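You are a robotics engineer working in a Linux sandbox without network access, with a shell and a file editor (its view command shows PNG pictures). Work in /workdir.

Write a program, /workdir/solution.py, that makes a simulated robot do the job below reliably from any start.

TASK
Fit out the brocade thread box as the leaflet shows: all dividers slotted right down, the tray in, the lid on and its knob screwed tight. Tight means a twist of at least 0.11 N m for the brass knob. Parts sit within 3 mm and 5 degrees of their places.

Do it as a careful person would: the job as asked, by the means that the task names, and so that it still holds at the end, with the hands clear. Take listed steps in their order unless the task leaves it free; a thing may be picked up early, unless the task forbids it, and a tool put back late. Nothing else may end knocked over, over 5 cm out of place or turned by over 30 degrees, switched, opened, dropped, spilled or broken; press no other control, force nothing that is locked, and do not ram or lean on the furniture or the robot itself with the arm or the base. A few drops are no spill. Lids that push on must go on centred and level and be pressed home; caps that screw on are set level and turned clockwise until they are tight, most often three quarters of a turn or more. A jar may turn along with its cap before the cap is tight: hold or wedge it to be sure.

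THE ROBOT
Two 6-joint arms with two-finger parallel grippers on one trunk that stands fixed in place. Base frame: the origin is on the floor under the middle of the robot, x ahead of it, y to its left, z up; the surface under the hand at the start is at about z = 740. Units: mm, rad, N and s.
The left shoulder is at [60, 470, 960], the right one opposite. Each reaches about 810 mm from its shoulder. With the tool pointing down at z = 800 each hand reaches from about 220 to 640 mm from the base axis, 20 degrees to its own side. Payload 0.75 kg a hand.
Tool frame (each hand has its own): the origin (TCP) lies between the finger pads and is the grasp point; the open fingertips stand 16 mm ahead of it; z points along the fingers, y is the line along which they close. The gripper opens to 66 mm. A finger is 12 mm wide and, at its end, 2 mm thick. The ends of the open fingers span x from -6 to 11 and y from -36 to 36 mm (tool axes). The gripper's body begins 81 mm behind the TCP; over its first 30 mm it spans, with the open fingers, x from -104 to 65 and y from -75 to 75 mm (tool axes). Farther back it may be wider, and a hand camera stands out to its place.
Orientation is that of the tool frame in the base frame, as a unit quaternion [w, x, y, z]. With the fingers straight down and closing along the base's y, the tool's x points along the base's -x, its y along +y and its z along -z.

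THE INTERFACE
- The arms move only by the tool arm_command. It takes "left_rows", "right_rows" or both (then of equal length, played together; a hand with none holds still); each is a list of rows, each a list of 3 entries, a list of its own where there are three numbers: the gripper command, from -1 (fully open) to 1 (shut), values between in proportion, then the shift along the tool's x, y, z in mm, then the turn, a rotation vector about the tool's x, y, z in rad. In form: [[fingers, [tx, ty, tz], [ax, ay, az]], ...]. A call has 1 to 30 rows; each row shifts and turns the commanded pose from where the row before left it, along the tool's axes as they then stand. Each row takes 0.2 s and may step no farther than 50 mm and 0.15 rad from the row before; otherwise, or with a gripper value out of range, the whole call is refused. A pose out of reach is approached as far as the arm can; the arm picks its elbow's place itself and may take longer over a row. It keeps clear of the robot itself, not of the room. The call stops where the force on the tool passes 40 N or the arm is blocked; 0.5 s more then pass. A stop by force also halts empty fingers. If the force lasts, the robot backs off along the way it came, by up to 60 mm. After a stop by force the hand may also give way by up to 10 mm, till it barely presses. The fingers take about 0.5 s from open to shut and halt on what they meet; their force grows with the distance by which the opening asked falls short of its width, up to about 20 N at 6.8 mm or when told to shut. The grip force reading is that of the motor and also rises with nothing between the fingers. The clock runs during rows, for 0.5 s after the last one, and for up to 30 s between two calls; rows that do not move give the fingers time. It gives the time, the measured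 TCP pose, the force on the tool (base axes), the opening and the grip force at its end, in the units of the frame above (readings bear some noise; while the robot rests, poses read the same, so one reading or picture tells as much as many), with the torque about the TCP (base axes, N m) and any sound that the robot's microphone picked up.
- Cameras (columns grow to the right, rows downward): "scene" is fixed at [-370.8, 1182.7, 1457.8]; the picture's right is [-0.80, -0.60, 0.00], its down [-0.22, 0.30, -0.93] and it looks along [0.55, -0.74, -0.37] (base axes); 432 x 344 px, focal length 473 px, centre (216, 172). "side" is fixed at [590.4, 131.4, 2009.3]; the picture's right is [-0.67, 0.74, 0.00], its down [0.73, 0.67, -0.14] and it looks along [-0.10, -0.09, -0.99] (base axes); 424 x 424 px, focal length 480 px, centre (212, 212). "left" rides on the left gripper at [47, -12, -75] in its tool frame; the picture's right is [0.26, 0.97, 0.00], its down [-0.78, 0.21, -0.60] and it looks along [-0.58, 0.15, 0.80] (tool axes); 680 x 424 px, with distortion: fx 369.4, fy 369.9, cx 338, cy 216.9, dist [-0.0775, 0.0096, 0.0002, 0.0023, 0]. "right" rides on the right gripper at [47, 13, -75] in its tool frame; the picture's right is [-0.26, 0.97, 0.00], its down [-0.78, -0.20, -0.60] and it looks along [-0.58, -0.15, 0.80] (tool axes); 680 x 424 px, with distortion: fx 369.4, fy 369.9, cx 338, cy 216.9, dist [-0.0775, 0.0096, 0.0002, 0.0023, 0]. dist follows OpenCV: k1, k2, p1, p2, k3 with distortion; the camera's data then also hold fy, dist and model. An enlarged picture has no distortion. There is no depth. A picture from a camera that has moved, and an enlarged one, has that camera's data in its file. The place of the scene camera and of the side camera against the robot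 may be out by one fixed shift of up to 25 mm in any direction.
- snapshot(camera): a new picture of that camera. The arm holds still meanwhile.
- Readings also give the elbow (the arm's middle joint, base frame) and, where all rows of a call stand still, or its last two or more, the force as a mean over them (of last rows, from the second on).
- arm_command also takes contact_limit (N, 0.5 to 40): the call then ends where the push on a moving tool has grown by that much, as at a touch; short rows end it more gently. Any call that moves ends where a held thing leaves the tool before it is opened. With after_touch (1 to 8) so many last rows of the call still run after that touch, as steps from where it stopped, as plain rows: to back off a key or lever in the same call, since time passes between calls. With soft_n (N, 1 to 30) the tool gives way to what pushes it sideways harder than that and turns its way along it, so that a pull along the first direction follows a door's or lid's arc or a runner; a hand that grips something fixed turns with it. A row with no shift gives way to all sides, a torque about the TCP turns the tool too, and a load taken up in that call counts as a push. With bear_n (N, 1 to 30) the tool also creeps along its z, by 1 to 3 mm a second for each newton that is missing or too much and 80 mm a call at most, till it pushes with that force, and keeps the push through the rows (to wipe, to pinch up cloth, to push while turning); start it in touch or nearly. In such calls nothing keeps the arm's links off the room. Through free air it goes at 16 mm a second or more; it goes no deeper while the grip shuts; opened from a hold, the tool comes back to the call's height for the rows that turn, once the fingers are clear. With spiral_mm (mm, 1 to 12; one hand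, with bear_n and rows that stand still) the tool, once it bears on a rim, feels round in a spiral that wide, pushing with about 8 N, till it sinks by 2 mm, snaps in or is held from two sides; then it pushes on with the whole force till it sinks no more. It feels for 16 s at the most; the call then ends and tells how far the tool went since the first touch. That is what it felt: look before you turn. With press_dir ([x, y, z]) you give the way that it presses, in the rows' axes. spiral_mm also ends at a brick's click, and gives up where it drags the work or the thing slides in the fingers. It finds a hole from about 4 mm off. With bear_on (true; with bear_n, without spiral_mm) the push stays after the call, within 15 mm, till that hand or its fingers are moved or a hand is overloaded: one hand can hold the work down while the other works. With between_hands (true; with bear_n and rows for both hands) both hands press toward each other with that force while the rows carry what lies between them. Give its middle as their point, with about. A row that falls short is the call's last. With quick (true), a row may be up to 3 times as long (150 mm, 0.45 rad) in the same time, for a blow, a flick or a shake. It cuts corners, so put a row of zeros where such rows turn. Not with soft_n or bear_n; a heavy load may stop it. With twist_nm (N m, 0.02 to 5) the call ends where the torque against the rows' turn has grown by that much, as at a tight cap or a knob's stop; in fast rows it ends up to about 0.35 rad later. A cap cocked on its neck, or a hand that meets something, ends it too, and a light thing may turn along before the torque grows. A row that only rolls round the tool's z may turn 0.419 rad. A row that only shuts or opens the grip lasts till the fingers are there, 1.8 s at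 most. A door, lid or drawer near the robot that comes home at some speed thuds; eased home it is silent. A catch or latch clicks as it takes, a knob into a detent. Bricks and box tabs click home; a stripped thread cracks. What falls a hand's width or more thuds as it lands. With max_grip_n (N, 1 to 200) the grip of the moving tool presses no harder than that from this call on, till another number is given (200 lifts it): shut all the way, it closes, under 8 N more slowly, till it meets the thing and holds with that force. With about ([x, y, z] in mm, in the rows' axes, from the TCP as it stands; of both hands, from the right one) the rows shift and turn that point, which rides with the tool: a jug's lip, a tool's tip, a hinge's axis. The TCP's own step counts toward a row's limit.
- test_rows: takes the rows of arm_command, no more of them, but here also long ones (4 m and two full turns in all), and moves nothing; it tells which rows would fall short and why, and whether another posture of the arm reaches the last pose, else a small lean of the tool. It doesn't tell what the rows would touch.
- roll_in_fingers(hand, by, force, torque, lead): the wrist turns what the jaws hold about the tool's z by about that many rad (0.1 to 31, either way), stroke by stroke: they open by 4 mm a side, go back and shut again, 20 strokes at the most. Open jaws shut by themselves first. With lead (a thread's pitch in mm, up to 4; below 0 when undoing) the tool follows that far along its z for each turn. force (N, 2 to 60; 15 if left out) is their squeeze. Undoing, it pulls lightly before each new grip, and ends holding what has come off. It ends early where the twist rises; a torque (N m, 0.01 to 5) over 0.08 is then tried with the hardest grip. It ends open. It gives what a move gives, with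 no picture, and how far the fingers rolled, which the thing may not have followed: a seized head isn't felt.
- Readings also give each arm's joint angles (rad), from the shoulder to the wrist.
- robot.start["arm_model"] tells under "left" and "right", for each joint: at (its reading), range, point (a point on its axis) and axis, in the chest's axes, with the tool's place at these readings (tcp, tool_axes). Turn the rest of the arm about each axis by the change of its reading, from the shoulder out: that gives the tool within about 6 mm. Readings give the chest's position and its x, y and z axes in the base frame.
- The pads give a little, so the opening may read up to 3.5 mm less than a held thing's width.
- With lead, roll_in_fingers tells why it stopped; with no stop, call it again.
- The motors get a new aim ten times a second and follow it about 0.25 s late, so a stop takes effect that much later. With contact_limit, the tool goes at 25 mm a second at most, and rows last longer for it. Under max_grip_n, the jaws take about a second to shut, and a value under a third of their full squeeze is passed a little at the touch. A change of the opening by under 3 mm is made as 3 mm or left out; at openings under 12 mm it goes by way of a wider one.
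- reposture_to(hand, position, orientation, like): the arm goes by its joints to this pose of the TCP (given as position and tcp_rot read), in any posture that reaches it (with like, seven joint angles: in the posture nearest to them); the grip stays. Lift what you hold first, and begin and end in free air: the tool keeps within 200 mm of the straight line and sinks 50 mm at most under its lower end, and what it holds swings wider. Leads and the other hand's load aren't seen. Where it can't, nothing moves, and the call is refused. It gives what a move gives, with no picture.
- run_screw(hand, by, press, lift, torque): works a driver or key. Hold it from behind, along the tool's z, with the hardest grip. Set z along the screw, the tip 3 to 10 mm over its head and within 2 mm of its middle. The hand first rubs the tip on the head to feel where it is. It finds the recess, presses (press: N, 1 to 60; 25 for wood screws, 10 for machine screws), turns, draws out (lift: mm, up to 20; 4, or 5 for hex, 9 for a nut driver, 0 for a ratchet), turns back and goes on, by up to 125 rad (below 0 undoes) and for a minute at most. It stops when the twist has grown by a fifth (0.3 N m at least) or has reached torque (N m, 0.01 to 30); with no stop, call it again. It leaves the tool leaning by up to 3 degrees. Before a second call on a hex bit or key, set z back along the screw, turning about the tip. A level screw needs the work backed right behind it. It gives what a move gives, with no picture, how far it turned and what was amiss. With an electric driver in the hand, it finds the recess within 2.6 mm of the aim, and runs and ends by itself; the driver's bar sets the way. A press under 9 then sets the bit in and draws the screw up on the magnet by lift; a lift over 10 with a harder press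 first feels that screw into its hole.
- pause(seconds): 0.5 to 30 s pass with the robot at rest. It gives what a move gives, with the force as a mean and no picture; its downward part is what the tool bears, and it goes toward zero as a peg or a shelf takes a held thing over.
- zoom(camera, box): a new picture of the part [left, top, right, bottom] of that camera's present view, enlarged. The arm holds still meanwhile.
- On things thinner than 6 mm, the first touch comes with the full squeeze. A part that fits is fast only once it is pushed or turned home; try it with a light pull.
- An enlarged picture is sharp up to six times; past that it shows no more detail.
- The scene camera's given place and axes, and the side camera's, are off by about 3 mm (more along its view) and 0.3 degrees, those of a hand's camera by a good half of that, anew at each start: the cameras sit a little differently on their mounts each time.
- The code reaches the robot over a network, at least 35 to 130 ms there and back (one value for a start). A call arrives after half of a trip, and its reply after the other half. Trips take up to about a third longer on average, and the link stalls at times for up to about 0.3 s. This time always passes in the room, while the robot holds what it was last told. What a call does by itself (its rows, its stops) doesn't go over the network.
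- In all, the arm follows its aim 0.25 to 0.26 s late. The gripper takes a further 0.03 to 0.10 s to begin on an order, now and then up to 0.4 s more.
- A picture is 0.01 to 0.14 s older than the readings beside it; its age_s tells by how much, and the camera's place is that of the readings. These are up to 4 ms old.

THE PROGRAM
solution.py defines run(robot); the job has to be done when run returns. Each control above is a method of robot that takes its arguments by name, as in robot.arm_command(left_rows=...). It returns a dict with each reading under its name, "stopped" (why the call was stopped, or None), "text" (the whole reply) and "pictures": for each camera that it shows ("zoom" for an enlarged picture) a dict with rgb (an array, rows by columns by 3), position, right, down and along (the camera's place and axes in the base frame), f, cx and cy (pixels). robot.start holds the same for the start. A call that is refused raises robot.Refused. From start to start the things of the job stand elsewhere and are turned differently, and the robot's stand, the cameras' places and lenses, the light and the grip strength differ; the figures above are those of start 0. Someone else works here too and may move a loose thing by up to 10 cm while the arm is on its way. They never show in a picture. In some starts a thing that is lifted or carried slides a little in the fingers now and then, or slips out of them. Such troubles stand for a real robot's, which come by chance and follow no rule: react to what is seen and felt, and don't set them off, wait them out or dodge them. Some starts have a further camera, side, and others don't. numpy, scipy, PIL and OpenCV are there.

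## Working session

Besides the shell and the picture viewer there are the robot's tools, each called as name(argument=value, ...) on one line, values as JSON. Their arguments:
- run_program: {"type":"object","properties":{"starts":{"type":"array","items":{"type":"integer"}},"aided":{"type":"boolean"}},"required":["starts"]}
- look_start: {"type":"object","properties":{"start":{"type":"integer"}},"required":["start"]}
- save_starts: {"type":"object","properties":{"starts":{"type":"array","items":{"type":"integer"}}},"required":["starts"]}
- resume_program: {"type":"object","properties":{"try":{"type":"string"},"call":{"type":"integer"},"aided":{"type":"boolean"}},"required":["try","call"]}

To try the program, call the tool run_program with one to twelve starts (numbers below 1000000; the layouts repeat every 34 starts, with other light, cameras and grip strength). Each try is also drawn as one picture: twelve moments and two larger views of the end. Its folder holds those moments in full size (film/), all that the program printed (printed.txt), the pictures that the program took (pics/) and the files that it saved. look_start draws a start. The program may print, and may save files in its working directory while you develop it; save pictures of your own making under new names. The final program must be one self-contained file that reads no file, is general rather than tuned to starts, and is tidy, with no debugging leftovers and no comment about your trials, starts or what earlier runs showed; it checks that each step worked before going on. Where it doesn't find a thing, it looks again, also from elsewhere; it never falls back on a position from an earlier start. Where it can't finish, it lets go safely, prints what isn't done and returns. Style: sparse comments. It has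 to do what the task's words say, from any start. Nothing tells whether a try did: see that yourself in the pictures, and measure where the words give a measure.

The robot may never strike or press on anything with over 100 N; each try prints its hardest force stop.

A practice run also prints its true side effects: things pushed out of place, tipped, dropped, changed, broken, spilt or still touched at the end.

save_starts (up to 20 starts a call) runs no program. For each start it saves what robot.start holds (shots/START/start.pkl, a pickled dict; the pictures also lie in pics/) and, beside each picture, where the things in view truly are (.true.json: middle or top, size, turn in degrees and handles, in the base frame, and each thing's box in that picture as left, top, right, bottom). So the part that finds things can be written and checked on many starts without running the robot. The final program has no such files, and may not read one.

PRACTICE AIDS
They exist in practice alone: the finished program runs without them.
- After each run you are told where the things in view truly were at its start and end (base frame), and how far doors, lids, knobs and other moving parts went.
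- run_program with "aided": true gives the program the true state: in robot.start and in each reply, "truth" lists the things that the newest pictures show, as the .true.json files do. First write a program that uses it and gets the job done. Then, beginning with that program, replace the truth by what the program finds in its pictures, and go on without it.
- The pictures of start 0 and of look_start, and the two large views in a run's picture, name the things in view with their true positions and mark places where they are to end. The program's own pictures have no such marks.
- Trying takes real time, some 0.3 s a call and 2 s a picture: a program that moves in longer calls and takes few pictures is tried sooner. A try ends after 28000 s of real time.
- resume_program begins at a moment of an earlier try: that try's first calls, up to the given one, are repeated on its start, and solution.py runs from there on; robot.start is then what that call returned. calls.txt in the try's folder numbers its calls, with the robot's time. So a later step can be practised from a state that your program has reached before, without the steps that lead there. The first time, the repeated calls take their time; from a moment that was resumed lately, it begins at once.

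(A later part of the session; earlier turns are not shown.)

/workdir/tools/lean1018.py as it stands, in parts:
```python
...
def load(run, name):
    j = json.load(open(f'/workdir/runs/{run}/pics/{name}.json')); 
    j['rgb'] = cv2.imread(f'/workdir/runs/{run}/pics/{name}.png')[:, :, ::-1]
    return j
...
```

```bash
cd /workdir; cp final_c.py solution.py; for d in runs/101_*; do echo "== $d"; grep "DROP\|LOST\|STOPPED\|SEATED? tray\|pattern\|LEANS tidied\|Trouble\|Error" $d/log.txt | cut -c1-200; done
```

```text
== runs/101_start200
 168.6 c90 pattern 2267 0.7742971032408843 96
 692.7 c359 DROP AT (0, -90) 0 [ -2.4 -94.2 122.5] yaw -0.6 tilt 1.1
 695.9 c362 LOST let go on purpose
 703.0 c366 DROPPED? 75 [462.1 -22.6 785.9] yaw 71.8 tilt 44.9
 717.6 c372 DROPPED IS [461.6 -23.5 787.3] yaw 72.0 tilt 45.4 False [([463.0, -23.0, 799.0], 45, 72.0)] [470.4 -26.3 796.5]
 723.1 c375 LOST the tray is not where it was
 727.1 c378 DROPPED? 79 [462.2 -23.1 785.9] yaw 71.9 tilt 44.9
 742.2 c384 DROPPED IS [461.6 -23.3 787.6] yaw 72.0 tilt 45.3 False [([463.0, -23.0, 799.0], 45, 72.0)] [470.4 -26.1 796.7]
 747.8 c387 LOST the tray is not where it was
 751.6 c390 DROPPED? 83 [461.4 -23.3 786.8] yaw 71.9 tilt 45.0
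 766.3 c396 DROPPED IS [461.3 -23.8 788.2] yaw 71.9 tilt 45.3 False [([463.0, -23.0, 799.0], 45, 72.0)] [470.1 -26.6 797.3]
 771.9 c399 LOST the tray is not where it was
 775.7 c402 DROPPED? 87 [461.5 -23.7 785.8] yaw 72.0 tilt 44.9
 790.8 c408 DROPPED IS [461.5 -23.6 787.3] yaw 71.9 tilt 45.4 False [([463.0, -23.0, 799.0], 45, 72.0)] [470.3 -26.5 796.5]
 796.4 c411 LOST the tray is not where it was
 800.6 c414 DROPPED? 91 [461.8 -23.3 785.9] yaw 71.9 tilt 44.9
 815.9 c420 DROPPED IS [461.7 -23.3 787.6] yaw 71.9 tilt 45.5 False [([463.0, -23.0, 799.0], 45, 72.0)] [470.5 -26.2 796.7]
 821.5 c423 LOST the tray is not where it was
 825.6 c426 DROPPED? 95 [462.3 -23.  785.5] yaw 71.8 tilt 44.8
 841.4 c432 DROPPED IS [461.8 -23.4 787.2] yaw 71.9 tilt 45.3 False [([463.0, -23.0, 799.0], 45, 72.0)] [470.6 -26.3 796.3]
 847.0 c435 LOST the tray is not where it was
    raise Trouble(f'the {part.kind} could not be fitted')
<run_path>.Trouble: the tray could not be fitted
 882.6 c453 LEANS tidied [0, 0, 0] [0, 0, 0] [0, 0] [44] [0]
== runs/101_start201
 166.4 c90 pattern 2573 0.7758694355349592 96
 785.5 c402 DROP AT (0, -25) 0 [ -1.7 -28.  121.7] yaw -0.1 tilt 0.6
 788.6 c405 LOST let go on purpose
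 795.7 c409 DROPPED? 79 [371.5 -20.5 817. ] yaw 67.5 tilt 1.3
 815.4 c418 DROPPED? 82 [376.4  -0.6 794.2] yaw 67.1 tilt 5.7
 834.9 c427 DROPPED? 85 [368.  -27.2 820. ] yaw 67.8 tilt 0.6
 856.0 c436 DROPPED? 88 [313.6 -19.5 825.3] yaw 66.6 tilt 8.5
 881.6 c446 DROPPED? 91 [382.5 -11.6 802.8] yaw 67.1 tilt 10.1
 901.3 c453 DROPPED IS [384.9 -11.5 809.2] yaw 67.0 tilt 18.7 False [([377.0, -10.0, 824.0], 19, -113.0)] [381.1  -9.9 821.5]
 933.0 c471 DROP AT (-40, -15) -10 [-41.  -14.3 109.5] yaw -9.9 tilt 0.9
 936.0 c474 LOST let go on purpose
 943.1 c478 DROPPED? 97 [356.9 -43.3 821.7] yaw 58.0 tilt 0.2
 958.0 c484 DROPPED IS [355.9 -43.6 822.6] yaw 58.0 tilt 0.2 False [([353.0, -44.0, 837.0], 0, -122.0)] [355.9 -43.6 835.6]
1071.4 c537 SEATED? tray True [-1.85 -1.31 -0.45] [-1.53 -0.81  0.46]
1698.9 c844 STOPPED arm_command stopped in row 14 (left hand): the torque grew by the amount asked; the commanded pose is now the measured one
1798.0 c903 LEANS tidied [1, 2, 6] [0, 0, 0] [0, 0] [0] [0]
== runs/101_start202
 161.3 c87 pattern 2408 0.745003236375438 95
 655.2 c337 LOST the cross is not where it was
 791.2 c401 DROP AT (-3, 4) 2 [ -5.9   1.  121.3] yaw 1.8 tilt 0.4
 798.1 c408 SEATED? tray False [0. 0. 0.] [0. 0. 0.]
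 805.7 c414 SEATED? tray False [0. 0. 0.] [0. 0. 0.]
 809.6 c419 SEATED? tray True [-5.69 -1.05 -1.11] [ 3.05 -0.1  34.35]
 842.2 c437 DROP AT (0, -90) 0 [  9.1 -69.6 123. ] yaw -0.1 tilt 0.8
 845.6 c440 LOST let go on purpose
 853.1 c444 DROPPED? 88 [502.8  33.6 781.6] yaw 74.5 tilt 45.0
 868.9 c450 DROPPED IS [501.2  37.4 788.7] yaw 74.8 tilt 45.5 False [([517.0, 35.0, 800.0], 45, 75.0)] [510.2  34.9 797.8]
    raise Trouble(f'the {part.kind} is out of reach')
<run_path>.Trouble: the tray is out of reach
 906.5 c469 LEANS tidied [9, 0, 9] [1, 0, 0] [0, 0] [45] [0]
== runs/101_start203
 170.0 c90 pattern 3357 0.7028226262750441 91
 672.8 c346 DROP AT (-110, 0) 0 [-114.1   -3.8  119. ] yaw 179.8 tilt 0.5
 675.8 c349 LOST let go on purpose
 682.9 c353 DROPPED? 75 [ 278.8 -114.3  793.1] yaw -114.0 tilt 31.9
 698.2 c359 DROPPED IS [ 277.8 -114.8  793.7] yaw -114.1 tilt 32.5 False [([282.0, -118.0, 806.0], 32, 67.0)] [ 274.9 -121.2  804.7]
    raise Trouble(f'the {part.kind} is out of reach')
<run_path>.Trouble: the tray is out of reach
 704.8 c361 LEANS tidied [9, 9, 8] [0, 0, 0] [0, 0] [32] [0]
== runs/101_start204
 169.8 c90 pattern 3173 0.761487751805024 97
 820.5 c409 DROP AT (-90, -70) -15 [-96.  -72.1 118.4] yaw -15.3 tilt 0.9
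 823.7 c412 LOST let go on purpose
 831.2 c416 DROPPED? 79 [ 411.3 -151.8  784.3] yaw 60.5 tilt 43.6
 846.2 c422 DROPPED IS [ 411.  -152.2  787.2] yaw 60.6 tilt 44.1 False [([421.0, -153.0, 799.0], 44, -119.0)] [ 418.9 -156.6  796.5]
 857.1 c427 LOST the tray is not where it was
 865.1 c431 DROPPED? 83 [ 411.1 -151.5  784.8] yaw 60.4 tilt 43.7
 880.4 c437 DROPPED IS [ 411.1 -151.7  786.8] yaw 60.6 tilt 44.2 False [([421.0, -153.0, 799.0], 44, -119.0)] [ 419.  -156.1  796.1]
 891.4 c442 LOST the tray is not where it was
 899.3 c446 DROPPED? 87 [ 410.7 -152.3  785.6] yaw 60.4 tilt 43.6
 914.6 c452 DROPPED IS [ 410.7 -151.9  786.4] yaw 60.6 tilt 44.2 False [([421.0, -153.0, 799.0], 44, -119.0)] [ 418.6 -156.3  795.7]
 925.5 c457 LOST the tray is not where it was
 933.4 c461 DROPPED? 91 [ 410.9 -150.8  785.3] yaw 60.5 tilt 43.7
 948.4 c467 DROPPED IS [ 410.4 -152.   787.8] yaw 60.6 tilt 44.3 False [([421.0, -153.0, 799.0], 44, -119.0)] [ 418.4 -156.4  797.1]
 959.4 c472 LOST the tray is not where it was
 967.3 c476 DROPPED? 95 [ 410.3 -151.7  785.7] yaw 60.6 tilt 43.7
 982.0 c482 DROPPED IS [ 410.8 -151.6  787.3] yaw 60.6 tilt 44.3 False [([421.0, -153.0, 799.0], 44, -119.0)] [ 418.7 -156.1  796.6]
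 993.0 c487 LOST the tray is not where it was
1000.9 c491 DROPPED? 99 [ 411.3 -151.7  785.3] yaw 60.6 tilt 43.6
1015.5 c497 DROPPED IS [ 410.8 -151.7  786.7] yaw 60.7 tilt 44.1 False [([421.0, -153.0, 799.0], 44, -119.0)] [ 418.7 -156.1  796. ]
1026.4 c502 LOST the tray is not where it was
    raise Trouble(f'the {part.kind} could not be fitted')
<run_path>.Trouble: the tray could not be fitted
1060.0 c519 LEANS tidied [0, 0, 0] [0, 0, 0] [0, 0] [44] [0]
== runs/101_start205
 169.4 c90 pattern 3038 0.6973959515772564 103
 743.7 c383 DROP AT (-110, 0) 0 [-113.9   -1.9  121.2] yaw 0.0 tilt 0.7
 747.1 c386 LOST let go on purpose
 754.2 c390 DROPPED? 77 [358.3 -85.9 794.8] yaw -104.1 tilt 33.8
 770.1 c396 DROPPED IS [358.3 -86.1 796. ] yaw -103.9 tilt 34.9 False [([356.0, -89.0, 809.0], 35, -103.0)] [356.1 -93.2 806.7]
    raise Trouble(f'the {part.kind} is out of reach')
<run_path>.Trouble: the tray is out of reach
 810.0 c415 LEANS tidied [0, 0, 0] [0, 0, 1] [0, 0] [34] [0]
== runs/101_start206
 161.5 c87 pattern 3564 0.7763701416255514 122
 770.3 c393 DROP AT (-90, -70) -15 [-91.4 -68.1 122.6] yaw -14.8 tilt 0.4
 773.3 c396 LOST let go on purpose
 780.5 c400 DROPPED? 76 [456.1 -57.  822.6] yaw 56.6 tilt 0.5
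 795.7 c406 DROPPED IS [455.5 -57.2 822.6] yaw 56.7 tilt 0.2 False [([456.0, -62.0, 837.0], 0, -124.0)] [455.6 -57.2 835.6]
 832.2 c426 DROP AT (0, 0) 0 [  0.3   0.7 121.5] yaw 0.1 tilt 0.4
 839.0 c433 SEATED? tray True [-0.57 -1.59 -0.37] [ 0.28 -0.28  0.72]
1473.7 c736 STOPPED arm_command stopped in row 13 (left hand): the torque grew by the amount asked; the commanded pose is now the measured one
1577.5 c801 LEANS tidied [0, 0, 0] [0, 0, 0] [0, 0] [0] [0]
== runs/101_start207
 170.4 c90 pattern 3363 0.750885360029602 97
 747.4 c382 DROP AT (-90, -70) -15 [-92.5 -68.6 119.7] yaw -14.7 tilt 0.2
 750.6 c385 LOST let go on purpose
 757.8 c389 DROPPED? 77 [ 433.  -140.9  786.1] yaw 56.1 tilt 38.5
 772.4 c395 DROPPED IS [ 433.  -140.4  786.2] yaw 56.3 tilt 38.8 False [([438.0, -145.0, 795.0], 39, 57.0)] [ 439.8 -144.8  796.4]
 783.0 c400 LOST the tray is not where it was
 790.3 c404 DROPPED? 81 [ 432.3 -139.5  786.6] yaw 56.3 tilt 38.7
 805.1 c410 DROPPED IS [ 433.4 -140.4  786.7] yaw 56.2 tilt 38.8 False [([438.0, -145.0, 795.0], 39, 57.0)] [ 440.2 -144.9  796.9]
 815.8 c415 LOST the tray is not where it was
 823.1 c419 DROPPED? 85 [ 433.  -139.4  786.4] yaw 56.2 tilt 38.6
 838.0 c425 DROPPED IS [ 433.2 -140.5  787. ] yaw 56.2 tilt 38.8 False [([438.0, -145.0, 795.0], 39, 57.0)] [ 440.  -145.   797.1]
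 848.7 c430 LOST the tray is not where it was
 856.0 c434 DROPPED? 89 [ 432.1 -140.2  787.5] yaw 56.2 tilt 38.6
 871.8 c440 DROPPED IS [ 433.1 -140.4  787. ] yaw 56.2 tilt 38.8 False [([438.0, -145.0, 795.0], 39, 57.0)] [ 439.9 -144.9  797.2]
 882.5 c445 LOST the tray is not where it was
 889.8 c449 DROPPED? 93 [ 433.2 -139.8  786. ] yaw 56.2 tilt 38.6
 904.5 c455 DROPPED IS [ 433.2 -140.   786.2] yaw 56.2 tilt 38.8 False [([438.0, -145.0, 795.0], 39, 57.0)] [ 439.9 -144.5  796.4]
 915.2 c460 LOST the tray is not where it was
 922.5 c464 DROPPED? 97 [ 433.1 -140.2  786.4] yaw 56.2 tilt 38.5
 937.3 c470 DROPPED IS [ 433.6 -140.4  785.7] yaw 56.2 tilt 38.7 False [([438.0, -145.0, 795.0], 39, 57.0)] [ 440.4 -144.9  795.9]
 948.0 c475 LOST the tray is not where it was
    raise Trouble(f'the {part.kind} could not be fitted')
<run_path>.Trouble: the tray could not be fitted
 980.9 c492 LEANS tidied [9, 0, 9] [0, 0, 0] [0, 0] [39] [0]
== runs/101_start208
 169.2 c90 pattern 1992 0.7948342550862845 100
 775.0 c395 DROP AT (0, 0) 0 [ -1.5  -0.7 121.1] yaw -0.1 tilt 0.3
 782.5 c402 SEATED? tray True [-0.35 -0.33  0.5 ] [0.12 0.29 1.32]
1430.6 c717 STOPPED arm_command stopped in row 4 (right hand): the torque grew by the amount asked; the commanded pose is now the measured one
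1515.1 c774 STOPPED arm_command stopped in row 5 (right hand): the torque grew by the amount asked; the commanded pose is now the measured one
1624.2 c838 LEANS tidied [0, 1, 0] [0, 0, 0] [0, 0] [0] [0]
== runs/101_start209
 165.0 c87 pattern 3495 0.7637278491581663 96
 804.1 c405 DROP AT (-60, -50) 20 [-59.7 -52.8 123.7] yaw 19.6 tilt 0.5
 807.3 c408 LOST let go on purpose
 815.4 c412 DROPPED? 77 [441.1  16.6 821.3] yaw 105.0 tilt 0.6
 830.9 c418 DROPPED IS [440.6  17.1 823.6] yaw 105.1 tilt 0.3 False [([440.0, 18.0, 837.0], 0, -75.0)] [440.6  17.  836.6]
 872.9 c439 DROP AT (-3, 4) 2 [ -2.9   4.7 112.5] yaw 2.0 tilt 0.4
 879.7 c446 SEATED? tray False [0. 0. 0.] [0. 0. 0.]
 888.6 c452 SEATED? tray False [0. 0. 0.] [0. 0. 0.]
 892.8 c457 SEATED? tray True [-4.73 -5.96  9.15] [ 1.62  9.28 51.21]
 974.1 c497 SEATED? tray True [-0.05 -0.61  0.48] [0.52 0.29 1.19]
1583.3 c785 STOPPED arm_command stopped in row 14 (left hand): the torque grew by the amount asked; the commanded pose is now the measured one
1694.9 c852 LEANS tidied [0, 0, 0] [0, 0, 0] [0, 0] [0] [0]
```

```bash
cd /workdir && for s in 201 206 208 209; do echo == $s; grep "LEANS\|LEAN OF\|straighten" runs/101_start$s/log.txt | tail -14 | cut -c1-160; done; awk '/CHECKPOINT.* lid/{f=1} f' runs/101_start201/log.txt | grep -v "settle\|  fit" | cut -c1-220
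```

```text
== 201
1207.6 c606 straighten 2.0 [ 1.1 -0.3 -0. ] [-0.2  0.  -0.1] [-0.2 -0.6  0.9]
1280.7 c644 straighten 1.8 [-1.1  0.8  2.9] [-0.   0.2 -0.2] [1.1 1.2 0. ]
1285.4 c650 LEANS lid [2, 0, 3] [0, 0, 0] [0, 0] [0] [0]
1292.3 c653 LEAN OF [376.  39. 792.] 3.8
1293.8 c655 LEAN OF [358.  -4. 792.] 1.1
1295.2 c657 LEAN OF [339. -48. 792.] 1.6
1310.2 c663 straighten 1.8 [-0.8  0.2  0.7] [ 0.   0.2 -0.1] [-0.4 -0.2  0.5]
1319.4 c669 LEAN OF [377.  39. 792.] 1.1
1320.8 c671 LEAN OF [358.  -4. 792.] 1.1
1322.3 c673 LEAN OF [340. -47. 792.] 1.2
1407.8 c713 LEANS knob [2, 0, 0] [0, 0, 0] [0, 0] [0] [0]
1544.2 c788 LEANS caught [2, 0, 0] [0, 0, 0] [0, 0] [0] [0]
1766.2 c886 LEANS end [1, 0, 6] [0, 0, 0] [0, 0] [0] [0]
1798.0 c903 LEANS tidied [1, 2, 6] [0, 0, 0] [0, 0] [0] [0]
== 206
 915.3 c469 straighten 1.6 [0.9 0.  1.6] [ 0.  -0.1 -0.1] [-1.1  0.7  0.4]
 993.9 c509 straighten 2.2 [-0.2 -0.3 -0.1] [ 0.   0.2 -0.1] [ 1.5 -2.6  0.2]
1075.8 c550 straighten 1.9 [ 0.2 -0.4  1.4] [-0.1  0.1 -0. ] [ 1.6 -2.4  0. ]
1081.2 c556 LEANS lid [0, 0, 0] [0, 0, 0] [0, 0] [0] [0]
1087.6 c559 LEAN OF [435.  96. 792.] 1.3
1089.1 c561 LEAN OF [421.  51. 792.] 1.3
1090.5 c563 LEAN OF [407.   7. 791.] 1.0
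1181.9 c605 LEANS knob [0, 0, 0] [0, 0, 0] [0, 0] [0] [0]
1307.3 c676 LEANS caught [0, 0, 0] [0, 0, 0] [0, 0] [0] [0]
1539.4 c782 LEANS end [0, 0, 0] [0, 0, 0] [0, 0] [0] [0]
1577.5 c801 LEANS tidied [0, 0, 0] [0, 0, 0] [0, 0] [0] [0]
== 208
 924.5 c473 straighten 2.2 [-0.6 -0.1  0.8] [-0.1  0.  -0.3] [-0.3  0.7 -0.9]
1006.2 c514 straighten 2.0 [-0.1  0.8  2.6] [ 0.2  0.3 -0.1] [ 0.5 -2.7  0.8]
1011.1 c520 LEANS lid [2, 0, 4] [0, 0, 0] [0, 0] [0] [0]
1017.8 c523 LEAN OF [380.  52. 792.] 2.8
1019.4 c525 LEAN OF [364.   8. 792.] 0.8
1020.9 c527 LEAN OF [347. -36. 792.] 1.8
1035.9 c533 straighten 2.0 [0.9 0.3 2.4] [-0.   0.1  0.2] [ 1.3 -2.4 -0.7]
1044.8 c539 LEAN OF [380.  52. 792.] 0.5
1046.3 c541 LEAN OF [364.   8. 792.] 1.6
1047.9 c543 LEAN OF [347. -35. 792.] 0.1
1146.0 c587 LEANS knob [0, 1, 0] [0, 0, 0] [0, 0] [0] [0]
1283.3 c663 LEANS caught [0, 1, 0] [0, 0, 0] [0, 0] [0] [0]
1587.5 c820 LEANS end [0, 1, 0] [0, 0, 0] [0, 0] [0] [0]
1624.2 c838 LEANS tidied [0, 1, 0] [0, 0, 0] [0, 0] [0] [0]
== 209
1045.2 c530 straighten 2.0 [-1.8 -0.3  1.6] [0.1 0.3 0.2] [ 2.  -1.7  2.9]
1115.8 c566 straighten 2.4 [ 0.2 -0.4 -0.5] [-0.2 -0.1 -0. ] [ 0.  -0.1  0.7]
1186.2 c602 straighten 2.2 [-0.  -0.4  1.1] [-0.1 -0.  -0.1] [ 2.  -2.9  1.1]
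1191.2 c608 LEANS lid [0, 0, 0] [0, 0, 0] [0, 0] [0] [0]
1197.6 c611 LEAN OF [395. 130. 792.] 1.3
1199.2 c613 LEAN OF [391.  83. 792.] 1.0
1200.8 c615 LEAN OF [387.  36. 792.] 0.8
1290.9 c656 LEANS knob [0, 0, 0] [0, 0, 0] [0, 0] [0] [0]
1429.8 c730 LEANS caught [0, 0, 0] [0, 0, 0] [0, 0] [0] [0]
1654.2 c832 LEANS end [0, 0, 0] [0, 0, 0] [0, 0] [0] [0]
1694.9 c852 LEANS tidied [0, 0, 0] [0, 0, 0] [0, 0] [0] [0]
1285.4 c649 CHECKPOINT 649 lid
1285.4 c650 LEANS lid [2, 0, 3] [0, 0, 0] [0, 0] [0] [0]
1292.3 c653 LEAN OF [376.  39. 792.] 3.8
1293.8 c655 LEAN OF [358.  -4. 792.] 1.1
1295.2 c657 LEAN OF [339. -48. 792.] 1.6
1310.2 c663 straighten 1.8 [-0.8  0.2  0.7] [ 0.   0.2 -0.1] [-0.4 -0.2  0.5]
1319.4 c669 LEAN OF [377.  39. 792.] 1.1
1320.8 c671 LEAN OF [358.  -4. 792.] 1.1
1322.3 c673 LEAN OF [340. -47. 792.] 1.2
1322.3 c673 ===== lid right cost 3.7 lean 9
1348.8 c686 at grasp [-0.6  0.4 -0.1] [-0.1 -0.1  0.2]
1349.8 c687 shut 4.8 [-0.1 -0.3 -0.3]
1352.3 c688 lift 4.8 [2.6 0.9 5.6] [-0.2  0.4 -0.1] [ 3.8  1.6 -2.5]
1370.5 c696 down [ 8.6 -3.7 10.4] [-4.  -4.   0.1] [1.3 0.2 1.9] 4.8
1373.4 c697 rub [-3.3  0.3  1.1] [-4.1 -3.6 -0.1] [5.7 7.4 1. ] 5.0
1376.4 c698 rub [-1.2  0.7  0.9] [-4.2 -3.8  0.1] [-3.3 -7.2  2.3] 4.8
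1379.4 c699 rub [-0.4  0.4  0.9] [-4.2 -3.8  0.1] [-4.  -6.8  2.2] 4.8
1407.8 c712 LID? [0.5 1.2] [354.5  -6.3 745.7] yaw 66.4 tilt 0.0 [354.3  -7.1 744.2] yaw 66.4 tilt 0.0
1407.8 c712 CHECKPOINT 712 knob
1407.8 c713 LEANS knob [2, 0, 0] [0, 0, 0] [0, 0] [0] [0]
1407.8 c713 ===== knob left cost 5.0 lean 0
1416.9 c717 knob check 132 knob 0.98 [555.1 375.4 744.8] yaw 135.1 tilt 0.0 [-2.9 -4.8  0. ] [0. 0. 0.]
1420.6 c720 knob check 133 knob 0.96 [555.5 375.5 744.8] yaw 135.1 tilt 0.0 [-0.2 -0.4  0. ] [0. 0. 0.]
1430.3 c724 at grasp [-0.6 -0.1 -0. ] [ 0.1  0.1 -0. ]
1431.3 c725 shut 24.8 [ 2.2 -0.4 -0.6]
1434.1 c726 lift 24.8 [-0.9 -0.3  1.9] [ 0.1 -0.2 -0. ] [ 4.2 -0.2 -0.4]
1457.2 c736 KNOB stood [-19.3  31.    1.9] t0.3 [-1.9  3.2  0.4] 24.8 true (array([-18.,  29.,  10.]), 0, [351.0, -6.0, 828.0], 0)
1470.4 c743 pinch 24.6 [-0.5  0.5 -0.5] [-0.1 -0.1  0.1]
1478.8 c748 pinch 24.4 [0.3 1.8 0.7] [-0.3  0.   0. ]
1521.8 c773 KNOB over [ 0.3 -0.5 15.5] t0.4 [ 1.9 -2.7 -0.5] 24.4 true (array([ 1.,  0., 26.]), 0, [351.0, -6.0, 828.0], 0)
1526.2 c776 KNOB down [-0.1  0.5  6. ] t0.6 [-1.1  3.6 -2. ] 24.4 true (array([ 0.,  0., 16.]), 0, [351.0, -5.0, 828.0], 0)
1533.6 c779 KNOB turned [ 0.7 -0.8  5.7] t0.3 [-1.1  0.8 -0.1] 24.4 true (array([ 0.,  0., 16.]), 0, [352.0, -6.0, 828.0], 0)
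1539.6 c784 tug 160 lift 4.0 [-0.59  0.1   0.23] [ 0.8 -1.9 -2. ]
1544.2 c787 KNOB caught [ 0.1 -0.1  7.6] t0.3 [-3.8  5.8 -3.2] 24.4 true (array([ 0.,  0., 16.]), 0, [352.0, -6.0, 830.0], 0)
1544.2 c788 LEANS caught [2, 0, 0] [0, 0, 0] [0, 0] [0] [0]
1559.5 c795 stroke False 24.6 0.02 [-2.4  3.4 -0.5] [-0.1 -0.3 19.5]
1580.4 c802 stroke False 25.0 0.05 [ 0.  -0.4  4.1] [ 0.4 -1.5 21.4]
1602.0 c809 stroke False 24.4 0.03 [-2.3  3.4  1.2] [ 0.4 -1.2 22.8]
1628.2 c818 stroke False 24.6 0.03 [-0.7  0.3  8.3] [-0.4 -1.2 21.5]
1652.1 c826 stroke False 25.0 0.03 [-0.2  0.9  8. ] [-0.2 -1.6 20.9]
1683.8 c837 stroke False 24.4 0.05 [-0.8 -0.3  4. ] [ 0.6 -0.9 21.5]
1698.9 c844 STOPPED arm_command stopped in row 14 (left hand): the torque grew by the amount asked; the commanded pose is now the measured one
1698.9 c844 stroke True 24.4 -0.16 [ 1.4 -2.3 -0.2] [ 2.3 -0.7 19. ]
1720.1 c860 tighten [0.0, 0.02, -0.01] [0.17 0.19 0.2  0.21 0.26]
1766.2 c885 LID? [0.2 1.1] [355.   -5.  744.9] yaw 65.2 tilt 0.0 [354.1  -5.1 746.1] yaw 65.0 tilt 0.0
1766.2 c885 CHECKPOINT 885 end
1766.2 c886 LEANS end [1, 0, 6] [0, 0, 0] [0, 0] [0] [0]
1787.3 c896 pinched rack 11.8 [ 1. -1. -0.] [0.1 0.2 0.3] [-1.2 -0.7 -0.3]
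1791.3 c898 dragged [506.  253.9 742.5] yaw -89.7 tilt 0.8 aim [510.3 251.8 744.9] yaw -89.8 tilt 0.0 11.8 [-6.4  1.6  5.9]
1798.0 c903 LEANS tidied [1, 2, 6] [0, 0, 0] [0, 0] [0] [0]
```

```bash
cd /workdir && for d in runs/079_* runs/080_* runs/081_*; do echo -n "$(basename $d): "; grep "LEANS" $d/log.txt | awk '{printf "%s %s%s%s  ", $4,$5,$6,$7}'; echo; done
```

```text
079_start176: tidied [0,0,0]  
079_start177: lid [0,0,0]  knob [0,0,0]  caught [0,0,0]  end [0,0,0]  tidied [0,0,0]  
079_start178: lid [0,3,6]  knob [0,3,5]  caught [0,3,5]  end [0,3,4]  tidied [0,3,4]  
079_start179: lid [0,0,0]  knob [0,0,0]  caught [0,0,0]  end [0,0,0]  tidied [0,0,0]  
079_start180: lid [0,0,0]  knob [0,0,0]  caught [0,0,0]  end [0,0,0]  tidied [0,0,0]  
079_start181: lid [1,1,0]  knob [1,1,0]  caught [1,1,0]  end [1,0,0]  tidied [1,0,0]  
079_start182: lid [0,0,0]  knob [0,0,0]  caught [0,0,0]  end [0,0,3]  tidied [0,0,3]  
079_start183: tidied [0,0,0]  
079_start184: lid [1,0,1]  knob [0,0,0]  caught [0,0,4]  end [0,0,3]  tidied [0,0,3]  
079_start185: lid [0,0,0]  knob [0,0,0]  caught [0,0,0]  end [0,0,0]  tidied [0,0,0]  
079_start186: lid [0,0,0]  knob [0,0,0]  caught [0,0,0]  end [0,0,0]  tidied [0,0,0]  
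079_start187: lid [0,0,0]  knob [0,0,0]  caught [0,0,0]  end [0,0,0]  tidied [0,0,0]  
080_start176: lid [1,0,0]  knob [1,0,0]  caught [1,0,0]  end [1,0,0]  tidied [0,0,0]  
080_start183: lid [0,0,2]  knob [0,0,2]  caught [0,0,1]  end [0,2,0]  tidied [0,2,0]  
080_start188: lid [0,1,0]  knob [0,0,0]  caught [0,0,0]  end [0,0,0]  tidied [0,0,0]  
080_start189: tidied [0,0,0]  
080_start190: lid [0,1,0]  knob [0,1,0]  caught [0,1,0]  end [0,1,0]  tidied [0,1,0]  
080_start191: lid [1,0,0]  knob [0,0,0]  caught [0,0,0]  end [0,0,0]  tidied [0,0,0]  
080_start192: lid [1,0,0]  knob [1,0,0]  caught [0,0,0]  end [0,0,0]  tidied [0,0,0]  
080_start193: lid [0,0,0]  knob [0,0,0]  caught [0,0,0]  end [0,0,0]  tidied [0,0,0]  
080_start194: lid [0,0,0]  knob [0,0,0]  caught [0,0,0]  end [0,0,0]  tidied [0,0,0]  
080_start195: lid [0,0,2]  knob [0,0,2]  caught [0,0,2]  end [0,0,2]  tidied [0,0,2]  
080_start196: lid [0,0,0]  knob [0,0,0]  caught [0,0,0]  end [0,0,0]  tidied [0,0,0]  
080_start197: lid [0,0,0]  knob [0,0,0]  caught [0,0,0]  end [0,2,0]  tidied [0,2,0]  
081_start189: 
```

```bash
cd /workdir && cat exp_cycle3.py exp_jerk.py; for d in runs/08[4-9]_* runs/09[0-3]_*; do echo "== $d $(grep -c . $d/log.txt)"; grep "LEANS" $d/log.txt | awk '{printf "%s%s%s%s%s ", $4,$5,$6,$7,$8}' | cut -c1-700; echo; done
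```

```text
_LAST = [None]
def ev(t):
    if not t: return None
    g = lambda k: sorted([a for a in t if a['name'].startswith(k)], key=lambda a: a['centre'][1])
    b, l, k = g('brocade thread'), g('brocade lid'), g('brass')
    if not (b and l and k): return None
    return ([a['tilt'] for a in g('low')], [int(round(wrap(a['yaw'] - b[0]['yaw'] - 90, 180))) for a in g('low')], [a['tilt'] for a in g('cross')],
            b[0]['centre'], b[0]['yaw'], b[0]['tilt'], l[0]['centre'][2], l[0]['tilt'], k[0]['centre'][2], k[0]['yaw'])
def spy_rows(c, arm):
    real = arm.rows
    def rows(r, **o):
        reply = real(r, **o)
        who = [f.name for f in _tb.extract_stack()[:-1] if f.name not in ('rows', 'follow', 'main', 'run', '<module>')][-3:]
        e = ev(reply.get('truth'))
        if LIVE is False: e = ev(c.robot.snapshot(camera='scene').get('truth'))
        log('EV', '/'.join(who), len(r), 'w%.0f' % arm.width, e, np.round(arm.T[:3, 3] - c.lid.p, 1), arm.force, arm.twist)
        return reply
    arm.rows = rows
LIVE = True
def main(robot):
    c = restore(robot, STATE)
    for a in c.arms: a.__dict__.setdefault('gentle', False); a.read(robot.start); a.rebase()
    lid = c.lid
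    arm = min(c.arms, key=lambda a: np.linalg.norm(a.T[:3, 3] - lid.p))
    arm.width = KNOB[0] + 11
    p = np.r_[arm.T[:2, 3], lid.p[2] + LID[2] + 1]
    arm.settle(c.over_lid(arm, p), 5); arm.grip(0); T = arm.T
    arm.glide(raised(T, 15), 1.5, 0, 0); arm.glide(arm.drawn_in(raised(T, 120)), 10, 0, 0)
    e0 = ev(robot.snapshot(camera='scene')['truth']); log('FIRST', e0)
    arm.settle(raised(T, 12), 8, (.7, .7, 1.5, .5, .5, .5), 5); arm.glide(raised(T, -2), 1.5)
    for k in range(8):
        e0 = ev(_TRUTH['reply'].get('truth')); log('FIRST', e0)
        if e0[6] < 829 and not e0[7]: break
        t = {a['name']: np.array(a['centre']) for a in _TRUTH['reply']['truth']}
        arm.rub(3., (t['brocade thread box'] - t['brocade lid']) * [2, 2, 0] + [(-1) ** k, (-1) ** (k // 2), 0], 8)
    arm.grip(KNOB[0] + 11)
    p[:2] = arm.T[:2, 3]
    if not e0[0] or e0[6] > 829: return
    spy_rows(c, arm)
    def here():
        e = ev(_TRUTH['reply'].get('truth'))
        return p + np.r_[np.array(e[3][:2]) - e0[3][:2], 0]
    def at(angle, off=(0, 0, 0), tries=3):
        arm.wind(angle); arm.settle(c.over_lid(arm, here() + off), 5, (1, 1, 1.5, .5, .5, 2), tries)
    def undo(hard):
        arm.wind(WRIST); arm.settle(c.over_lid(arm, p), 5, (1, 1, 1.5, .5, .5, 2), 5); c.clasp(arm)
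        if hard: arm.roll(-.6, .1)
        arm.roll(-4, .2); c.unclasp(arm, BEAR)
    for n in range(5):
        log('MODE', n)
        undo(True); undo(False)
        for _ in range(4):
            c.rewind(arm, p)
            c.clasp(arm)
            snug = arm.roll(2 * WRIST, .2, 1., twist_nm=.06)
            c.unclasp(arm, 1. if snug else BEAR + 1)
            if snug and c.tighten(arm, p): break
def lows(c, s):
    t = c.robot.snapshot(camera='scene').get('truth') or []
    x = sorted([(a['centre'][1], a['tilt'], a['yaw']) for a in t if a['name'].startswith('low')])
    b = [(a['centre'][:2], a['yaw']) for a in t if a['name'].startswith('brocade thread')]
    log('EV', s, [a[1] for a in x], [int(round(wrap(a[2] - b[0][1] - 90, 180))) for a in x], b)
def main(robot):
    c = restore(robot, STATE)
    rng = np.random.default_rng(1)
    lid = c.lid
    arm = min(c.arms, key=lambda a: a.strain(np.array([pinch(lid.p + 16 * UP, a.bearing(lid.p), 0, 0.)]), 30)[0])
    c.park(arm.mate)
    p = apply(lid.T, (0, 0, LID[2] + 1))
    c.approach(arm, pinch(p + 60 * UP, arm.bearing(lid.p), 0, 0.))
    c.find_stud(arm, lid)
    p = apply(lid.T, (0, 0, LID[2] + 1))
    lows(c, 'start')
    arm.wind(0.)
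    arm.grip(0)
    spot = p + 50 * unit((arm.shoulder - lid.p) * [1, 1, 0])
    T = pinch(spot, yaw_of(arm.tool(arm.goal)) + np.pi, 0, 0.)
    arm.settle(raised(T, 40), 10); arm.settle(raised(T, 7), 6)
    for i in range(20):
        arm.glide(raised(T, -5), 1.5); f = arm.force[2]
        arm.glide(raised(T, 6), 3, rest=0)
        lows(c, 'press %.1f' % f)
    arm.glide(raised(T, 40), 10)
    arm.grip(KNOB[0] + 11)
    arm.settle(c.over_lid(arm, p + 30 * UP), 10)
    for i in range(20):
        arm.wind(rng.uniform(-2, 2))
        arm.settle(c.over_lid(arm, p + np.r_[rng.normal(size=2) * .7, 0]), 5, (1, 1, 1.5, .5, .5, 2), 2)
        arm.grip(0); o = arm.opening
        arm.grip(KNOB[0] + 11)
        lows(c, 'grip %.1f' % o)
    for i in range(12):
        arm.wind(0.)
        arm.settle(c.over_lid(arm, p), 5, (1, 1, 1.5, .5, .5, 2), 2)
        arm.grip(0)
        arm.roll(-2.5, .12)
        lows(c, 'undo')
        s = arm.roll(5., .3, 3., twist_nm=.06)
        arm.grip(KNOB[0] + 11)
        lows(c, 'snug %s' % bool(s))
== runs/084_start1017 

== runs/085_start1017 

== runs/086_start1017 

== runs/087_start1017 

== runs/088_start1017 

== runs/089_start1017 

== runs/090_start1017 

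== runs/091_start1017 

== runs/092_start1017 

== runs/093_start1017 
grep: runs/084_start1017/log.txt: No such file or directory
grep: runs/084_start1017/log.txt: No such file or directory
grep: runs/085_start1017/log.txt: No such file or directory
grep: runs/085_start1017/log.txt: No such file or directory
grep: runs/086_start1017/log.txt: No such file or directory
grep: runs/086_start1017/log.txt: No such file or directory
grep: runs/087_start1017/log.txt: No such file or directory
grep: runs/087_start1017/log.txt: No such file or directory
grep: runs/088_start1017/log.txt: No such file or directory
grep: runs/088_start1017/log.txt: No such file or directory
grep: runs/089_start1017/log.txt: No such file or directory
grep: runs/089_start1017/log.txt: No such file or directory
grep: runs/090_start1017/log.txt: No such file or directory
grep: runs/090_start1017/log.txt: No such file or directory
grep: runs/091_start1017/log.txt: No such file or directory
grep: runs/091_start1017/log.txt: No such file or directory
grep: runs/092_start1017/log.txt: No such file or directory
grep: runs/092_start1017/log.txt: No such file or directory
grep: runs/093_start1017/log.txt: No such file or directory
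grep: runs/093_start1017/log.txt: No such file or directory
```

```bash
cd /workdir && for d in $(grep -l " EV " runs/*/log.txt); do echo "== $d $(grep -c ' EV ' $d)"; done; python3 - <<'E'
import re,glob
for f in sorted(glob.glob('/workdir/runs/0[67]*/log.txt')):
    L=[l for l in open(f) if ' EV ' in l]
    if not L: continue
    print('==',f,len(L)); last=None; n=0
    for l in L:
        m=re.search(r'\[(\d+), (\d+), (\d+)\],? \[(-?\d+), (-?\d+), (-?\d+)\]',l)
        if not m: continue
        e=list(map(int,m.groups()))
        if last and max(abs(a-b) for a,b in zip(e,last))>=2 and n<9: print('   ',last,'->',l[:170].strip()); n+=1
        last=e
E
```

```text
== runs/046_start151/log.txt 65
== runs/067_start174/log.txt 469
== runs/069_start174/log.txt 244
== runs/070_start174/log.txt 21
== runs/071_start174/log.txt 56
== runs/072_start174/log.txt 288
== /workdir/runs/067_start174/log.txt 469
== /workdir/runs/069_start174/log.txt 244
== /workdir/runs/070_start174/log.txt 21
== /workdir/runs/071_start174/log.txt 56
    [0, 0, 6, -2, -1, -2] -> 1467.2 c585 EV _run_module_as_main/_run_code/roll 18 w0 ([0, 2, 6], [-2, -2, -3], [], [386.0, 38.0, 785.0], -89.0, 0, 828.0, 0, 838.0, -145.0) [ 2.   2.7 28.8] [-3.6 -5.5
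    [0, 2, 6, -2, -2, -3] -> 1468.7 c586 EV _run_module_as_main/_run_code/grip 1 w37 ([0, 0, 6], [-2, -2, -3], [], [386.0, 39.0, 785.0], -89.0, 0, 828.0, 0, 838.0, -145.0) [ 3.2  1.9 29.2] [-3.  -4.
== /workdir/runs/072_start174/log.txt 288
```

```bash
cd /workdir && python3 - <<'E'
import pickle,glob
for f in sorted(glob.glob('runs/101_start201/v*.pkl'))[-22:]:
    d=pickle.load(open(f,'rb')); t=d['truth'] or []
    print(f[-8:], [(a['tilt'],a['yaw']) for a in sorted(t,key=lambda a:a['centre'][1]) if a['name'].startswith('low')], [(a['centre'],a['yaw']) for a in t if 'brocade' in a['name'] or 'lift' in a['name']])
E
awk '/LEANS caught/{f=1} f' runs/101_start201/log.txt | cut -c1-170 | head -70; sed -n 789,862p runs/101_start201/calls.txt | cut -c1-100 | head -5
```

```text
v130.pkl [(2, -24.0), (0, -23.0), (0, -24.0)] [([353.0, -6.0, 803.0], -114.0), ([351.0, -6.0, 828.0], -114.0), ([352.0, -7.0, 785.0], -114.0)]
v131.pkl [(2, -24.0), (0, -23.0), (0, -24.0)] [([353.0, -6.0, 803.0], -114.0), ([351.0, -6.0, 828.0], -114.0), ([352.0, -7.0, 785.0], -114.0)]
v132.pkl [(2, -24.0), (0, -23.0), (0, -24.0)] [([353.0, -6.0, 803.0], -114.0), ([351.0, -6.0, 828.0], -114.0), ([352.0, -7.0, 785.0], -114.0)]
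v133.pkl [(2, -24.0), (0, -23.0), (0, -24.0)] [([353.0, -6.0, 803.0], -114.0), ([351.0, -6.0, 828.0], -114.0), ([352.0, -7.0, 785.0], -114.0)]
v134.pkl [(2, -24.0), (0, -23.0), (0, -24.0)] [([353.0, -6.0, 803.0], -114.0), ([351.0, -6.0, 828.0], -114.0), ([352.0, -7.0, 785.0], -114.0)]
v135.pkl [(2, -24.0), (0, -23.0), (0, -24.0)] [([353.0, -6.0, 803.0], -114.0), ([351.0, -6.0, 828.0], -114.0), ([352.0, -7.0, 785.0], -114.0)]
v136.pkl [(2, -24.0), (0, -23.0), (0, -24.0)] [([353.0, -6.0, 803.0], -114.0), ([351.0, -6.0, 828.0], -114.0), ([352.0, -7.0, 785.0], -114.0)]
v137.pkl [(2, -24.0), (0, -23.0), (0, -24.0)] [([353.0, -6.0, 803.0], -114.0), ([351.0, -6.0, 828.0], -114.0), ([352.0, -7.0, 785.0], -114.0)]
v138.pkl [(2, -24.0), (0, -23.0), (0, -24.0)] [([353.0, -6.0, 803.0], -114.0), ([351.0, -6.0, 828.0], -114.0), ([352.0, -7.0, 785.0], -114.0)]
v139.pkl [(2, -24.0), (0, -23.0), (0, -24.0)] [([353.0, -6.0, 803.0], -114.0), ([351.0, -6.0, 828.0], -114.0), ([352.0, -7.0, 785.0], -114.0)]
v140.pkl [(2, -24.0), (0, -23.0), (0, -24.0)] [([353.0, -6.0, 803.0], -114.0), ([351.0, -5.0, 828.0], -114.0), ([352.0, -7.0, 785.0], -114.0)]
v141.pkl [(2, -24.0), (0, -23.0), (0, -24.0)] [([353.0, -6.0, 803.0], -114.0), ([352.0, -6.0, 828.0], -114.0), ([352.0, -7.0, 785.0], -114.0)]
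v142.pkl [(2, -24.0), (0, -23.0), (0, -24.0)] [([353.0, -6.0, 803.0], -114.0), ([352.0, -6.0, 828.0], -114.0), ([352.0, -7.0, 785.0], -114.0)]
v143.pkl [(2, -24.0), (0, -23.0), (0, -24.0)] [([352.0, -6.0, 803.0], -114.0), ([352.0, -6.0, 832.0], -114.0), ([351.0, -6.0, 785.0], -114.0)]
v144.pkl [(2, -24.0), (0, -23.0), (0, -24.0)] [([352.0, -6.0, 803.0], -114.0), ([352.0, -6.0, 830.0], -114.0), ([351.0, -6.0, 785.0], -114.0)]
v145.pkl [(1, -25.0), (0, -25.0), (6, -22.0)] [([352.0, -5.0, 803.0], -115.0), ([352.0, -6.0, 828.0], -115.0), ([351.0, -5.0, 785.0], -115.0)]
v146.pkl [(1, -25.0), (0, -25.0), (6, -22.0)] [([352.0, -5.0, 803.0], -115.0), ([352.0, -6.0, 828.0], -115.0), ([351.0, -5.0, 785.0], -115.0)]
v147.pkl [(1, -25.0), (0, -25.0), (6, -22.0)] [([352.0, -5.0, 803.0], -115.0), ([352.0, -6.0, 828.0], -115.0), ([351.0, -5.0, 785.0], -115.0)]
v148.pkl [(1, -25.0), (0, -25.0), (6, -22.0)] [([352.0, -5.0, 803.0], -115.0), ([352.0, -6.0, 828.0], -115.0), ([351.0, -5.0, 785.0], -115.0)]
v149.pkl [(1, -25.0), (0, -25.0), (6, -22.0)] [([352.0, -5.0, 803.0], -115.0), ([352.0, -6.0, 828.0], -115.0), ([351.0, -5.0, 785.0], -115.0)]
v150.pkl [(1, -25.0), (0, -25.0), (6, -22.0)] [([352.0, -5.0, 803.0], -115.0), ([352.0, -6.0, 828.0], -115.0), ([351.0, -5.0, 785.0], -115.0)]
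v151.pkl [(1, -25.0), (0, -25.0), (6, -22.0)] [([352.0, -5.0, 803.0], -115.0), ([352.0, -6.0, 828.0], -115.0), ([351.0, -5.0, 785.0], -115.0)]
1544.2 c788 LEANS caught [2, 0, 0] [0, 0, 0] [0, 0] [0] [0]
1549.7 c791    settle 0 [-0.3  0.7 -1.2] [ 0.2 -0.   0. ] [ 0.1 -1.6  0. ]
1559.5 c795 stroke False 24.6 0.02 [-2.4  3.4 -0.5] [-0.1 -0.3 19.5]
1567.0 c798    settle 0 [0.1 0.3 0.5] [ 0.2  0.1 -0.1] [-0.1  1.3 -0.8]
1580.4 c802 stroke False 25.0 0.05 [ 0.  -0.4  4.1] [ 0.4 -1.5 21.4]
1587.8 c805    settle 0 [ 0.4 -0.8  1.3] [-0.1 -0.2 -0.1] [ 2.8 -4.7 -0.2]
1602.0 c809 stroke False 24.4 0.03 [-2.3  3.4  1.2] [ 0.4 -1.2 22.8]
1609.2 c812    settle 0 [ 1.  -0.4  2.9] [-0.3 -0.1  0.2] [ 1.9 -3.6  0.7]
1611.7 c813    settle 1 [0.1 0.9 2.8] [ 0.2 -0.  -0.2] [-2.   3.3 -0.6]
1614.3 c814    settle 2 [0.7 0.7 1.3] [-0.   0.  -0.1] [-1.7  2.1 -0.3]
1628.2 c818 stroke False 24.6 0.03 [-0.7  0.3  8.3] [-0.4 -1.2 21.5]
1635.4 c821    settle 0 [0.8 0.7 2.4] [ 0.2 -0.2  0.2] [-2.6  2.4 -1.4]
1637.9 c822    settle 1 [-0.  -0.9  0.3] [-0.3 -0.1 -0.1] [-1.3  1.8 -0.2]
1652.1 c826 stroke False 25.0 0.03 [-0.2  0.9  8. ] [-0.2 -1.6 20.9]
1659.3 c829    settle 0 [-0.8 -1.4  0. ] [-0.   0.  -0.1] [-2.1  2.4 -0.3]
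1661.9 c830    settle 1 [-0.3  0.5 -3.4] [0.2 0.3 0. ] [ 2.  -2.8 -0.7]
1664.4 c831    settle 2 [1.5 0.1 1.1] [-0.  -0.1  0.2] [-2.1  2.8 -0.2]
1667.0 c832    settle 3 [-1.  -0.1 -3.1] [ 0.  -0.  -0.2] [ 1.7 -2.5 -0.9]
1669.5 c833    settle 4 [1.3 0.3 0.1] [-0.2 -0.1  0.2] [ 2.4 -4.3  0.2]
1683.8 c837 stroke False 24.4 0.05 [-0.8 -0.3  4. ] [ 0.6 -0.9 21.5]
1690.5 c840    settle 0 [ 0.5 -0.4 -0.6] [ 0. -0.  0.] [ 3.3 -5.  -0.1]
1698.9 c844 STOPPED arm_command stopped in row 14 (left hand): the torque grew by the amount asked; the commanded pose is now the measured one
1698.9 c844 stroke True 24.4 -0.16 [ 1.4 -2.3 -0.2] [ 2.3 -0.7 19. ]
1704.5 c847    settle 0 [-2.3 -4.   8.1] [-1.  -0.1  1.6] [-0.3 -0.3 -0.2]
1707.0 c848    settle 1 [-1.2 -1.2 -0.2] [-0.3 -0.1  0.1] [ 2.4 -3.6  0.6]
1709.6 c849    settle 2 [-0.5  0.   0.2] [-0.2  0.3  0.3] [ 0.7 -1.1  0.3]
1720.1 c860 tighten [0.0, 0.02, -0.01] [0.17 0.19 0.2  0.21 0.26]
1725.3 c862    settle 0 [ 0.4  0.6 -2.7] [ 0.1  0.1 -0. ] [ 3.9 -6.1  0.6]
1737.6 c874   fit v145 lid 0.53/80/120 [355.   -5.  817.7] yaw 65.2 tilt 0.1 step [ 0.9 -0.8  0.8] [ 0.   0.1 -1.3] true [352.0, -6.0] 818.0 -115.0 0
1752.7 c880   fit v149 box 0.96/34/34 [353.6  -5.8 745.1] yaw 65.0 tilt 0.0 step [-1.3  1.   0.2] [ 0.  -0.  -0.2] true [351.0, -5.0] 746.0 -115.0 0
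1752.7 c880   fit v149 box 0.96/34/34 [353.5  -5.8 745.2] yaw 65.1 tilt 0.0 step [-1.4  1.1  0.3] [ 0.  -0.  -0.1] true [351.0, -5.0] 746.0 -115.0 0
1752.7 c880   fit v149 lid 0.70/93/140 [354.8  -4.6 816.9] yaw 65.3 tilt 0.1 step [ 0.3  0.4 -0.1] [-0.   0.1  0.1] true [352.0, -6.0] 818.0 -115.0 0
1766.2 c885   fit v150 box 0.89/53/55 [354.   -5.3 746.1] yaw 65.0 tilt 0.1 step [-0.7  0.8  1.2] [-0.   0.1 -0.2] true [351.0, -5.0] 746.0 -115.0 0
1766.2 c885   fit v150 lid 0.61/50/116 [354.3  -5.1 818.7] yaw 65.1 tilt 0.1 step [ 0.2 -0.2  0.7] [ 0.1 -0.2  0.1] true [352.0, -6.0] 818.0 -115.0 0
1766.2 c885 LID? [0.2 1.1] [355.   -5.  744.9] yaw 65.2 tilt 0.0 [354.1  -5.1 746.1] yaw 65.0 tilt 0.0
1766.2 c885 CHECKPOINT 885 end
1766.2 c886 LEANS end [1, 0, 6] [0, 0, 0] [0, 0] [0] [0]
1770.8 c889   fit v151 rack 0.82/217/234 [476.1 258.4 741.5] yaw -87.8 tilt 0.5 step [ 0.4  3.4 -3.4] [-0.4  0.3 -0.6] 
1778.1 c892    settle 0 [-7.  -2.4  1. ] [-0.8  0.1  0.1] [-0.8  0.5 -0.6]
1780.6 c893    settle 1 [-2.4 -0.3  0.8] [-0.1 -0.  -0. ] [-0.4  1.6 -0.4]
1783.2 c894    settle 2 [-0.2 -0.7  0.9] [-0.1 -0.3  0.2] [-0.3  0.6 -0.6]
1786.3 c895    settle 0 [-0.9 -1.3 -0.1] [-0.1  0.2 -0.3] [-0.1  0.8 -1.6]
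1787.3 c896 pinched rack 11.8 [ 1. -1. -0.] [0.1 0.2 0.3] [-1.2 -0.7 -0.3]
1791.3 c898 dragged [506.  253.9 742.5] yaw -89.7 tilt 0.8 aim [510.3 251.8 744.9] yaw -89.8 tilt 0.0 11.8 [-6.4  1.6  5.9]
1798.0 c903 LEANS tidied [1, 2, 6] [0, 0, 0] [0, 0] [0] [0]
789 1545.3 s arm_command
790 1547.0 s arm_command
791 1549.7 s arm_command
792 1551.3 s arm_command
793 1552.5 s arm_command
```

```bash
cd /workdir && grep " EV " runs/046_start151/log.txt | awk '{$1="";$2="";$3="";print}' | cut -c1-75 | awk 'NR>18' | paste - - | column -t -s$'\t' | cut -c1-170; for d in runs/079_* runs/080_* runs/101_*; do grep -c " stroke " $d/log.txt | tr '\n' ' '; grep "STOPPED arm_command stopped in row" $d/log.txt | awk '{printf "%s ", $8}'; echo -n "; "; done
```

```text
0 ; 7 17 ; 7 12 ; 7 14 ; 7 4 13 ; 7 14 ; 7 13 ; 0 ; 7 12 ; 7 18 ; 7 13 ; 7 20 ; 7 16 ; 7 17 ; 7 16 ; 0 ; 7 14 ; 7 16 ; 7 13 ; 7 13 ; 7 12 ; 7 12 ; 7 13 ; 7 13 ; 0 ; 7 14 ; 0 ; 0 ; 0 ; 0 ; 7 13 ; 0 ; 8 4 5 ; 7 14 ; bash: column: command not found
```

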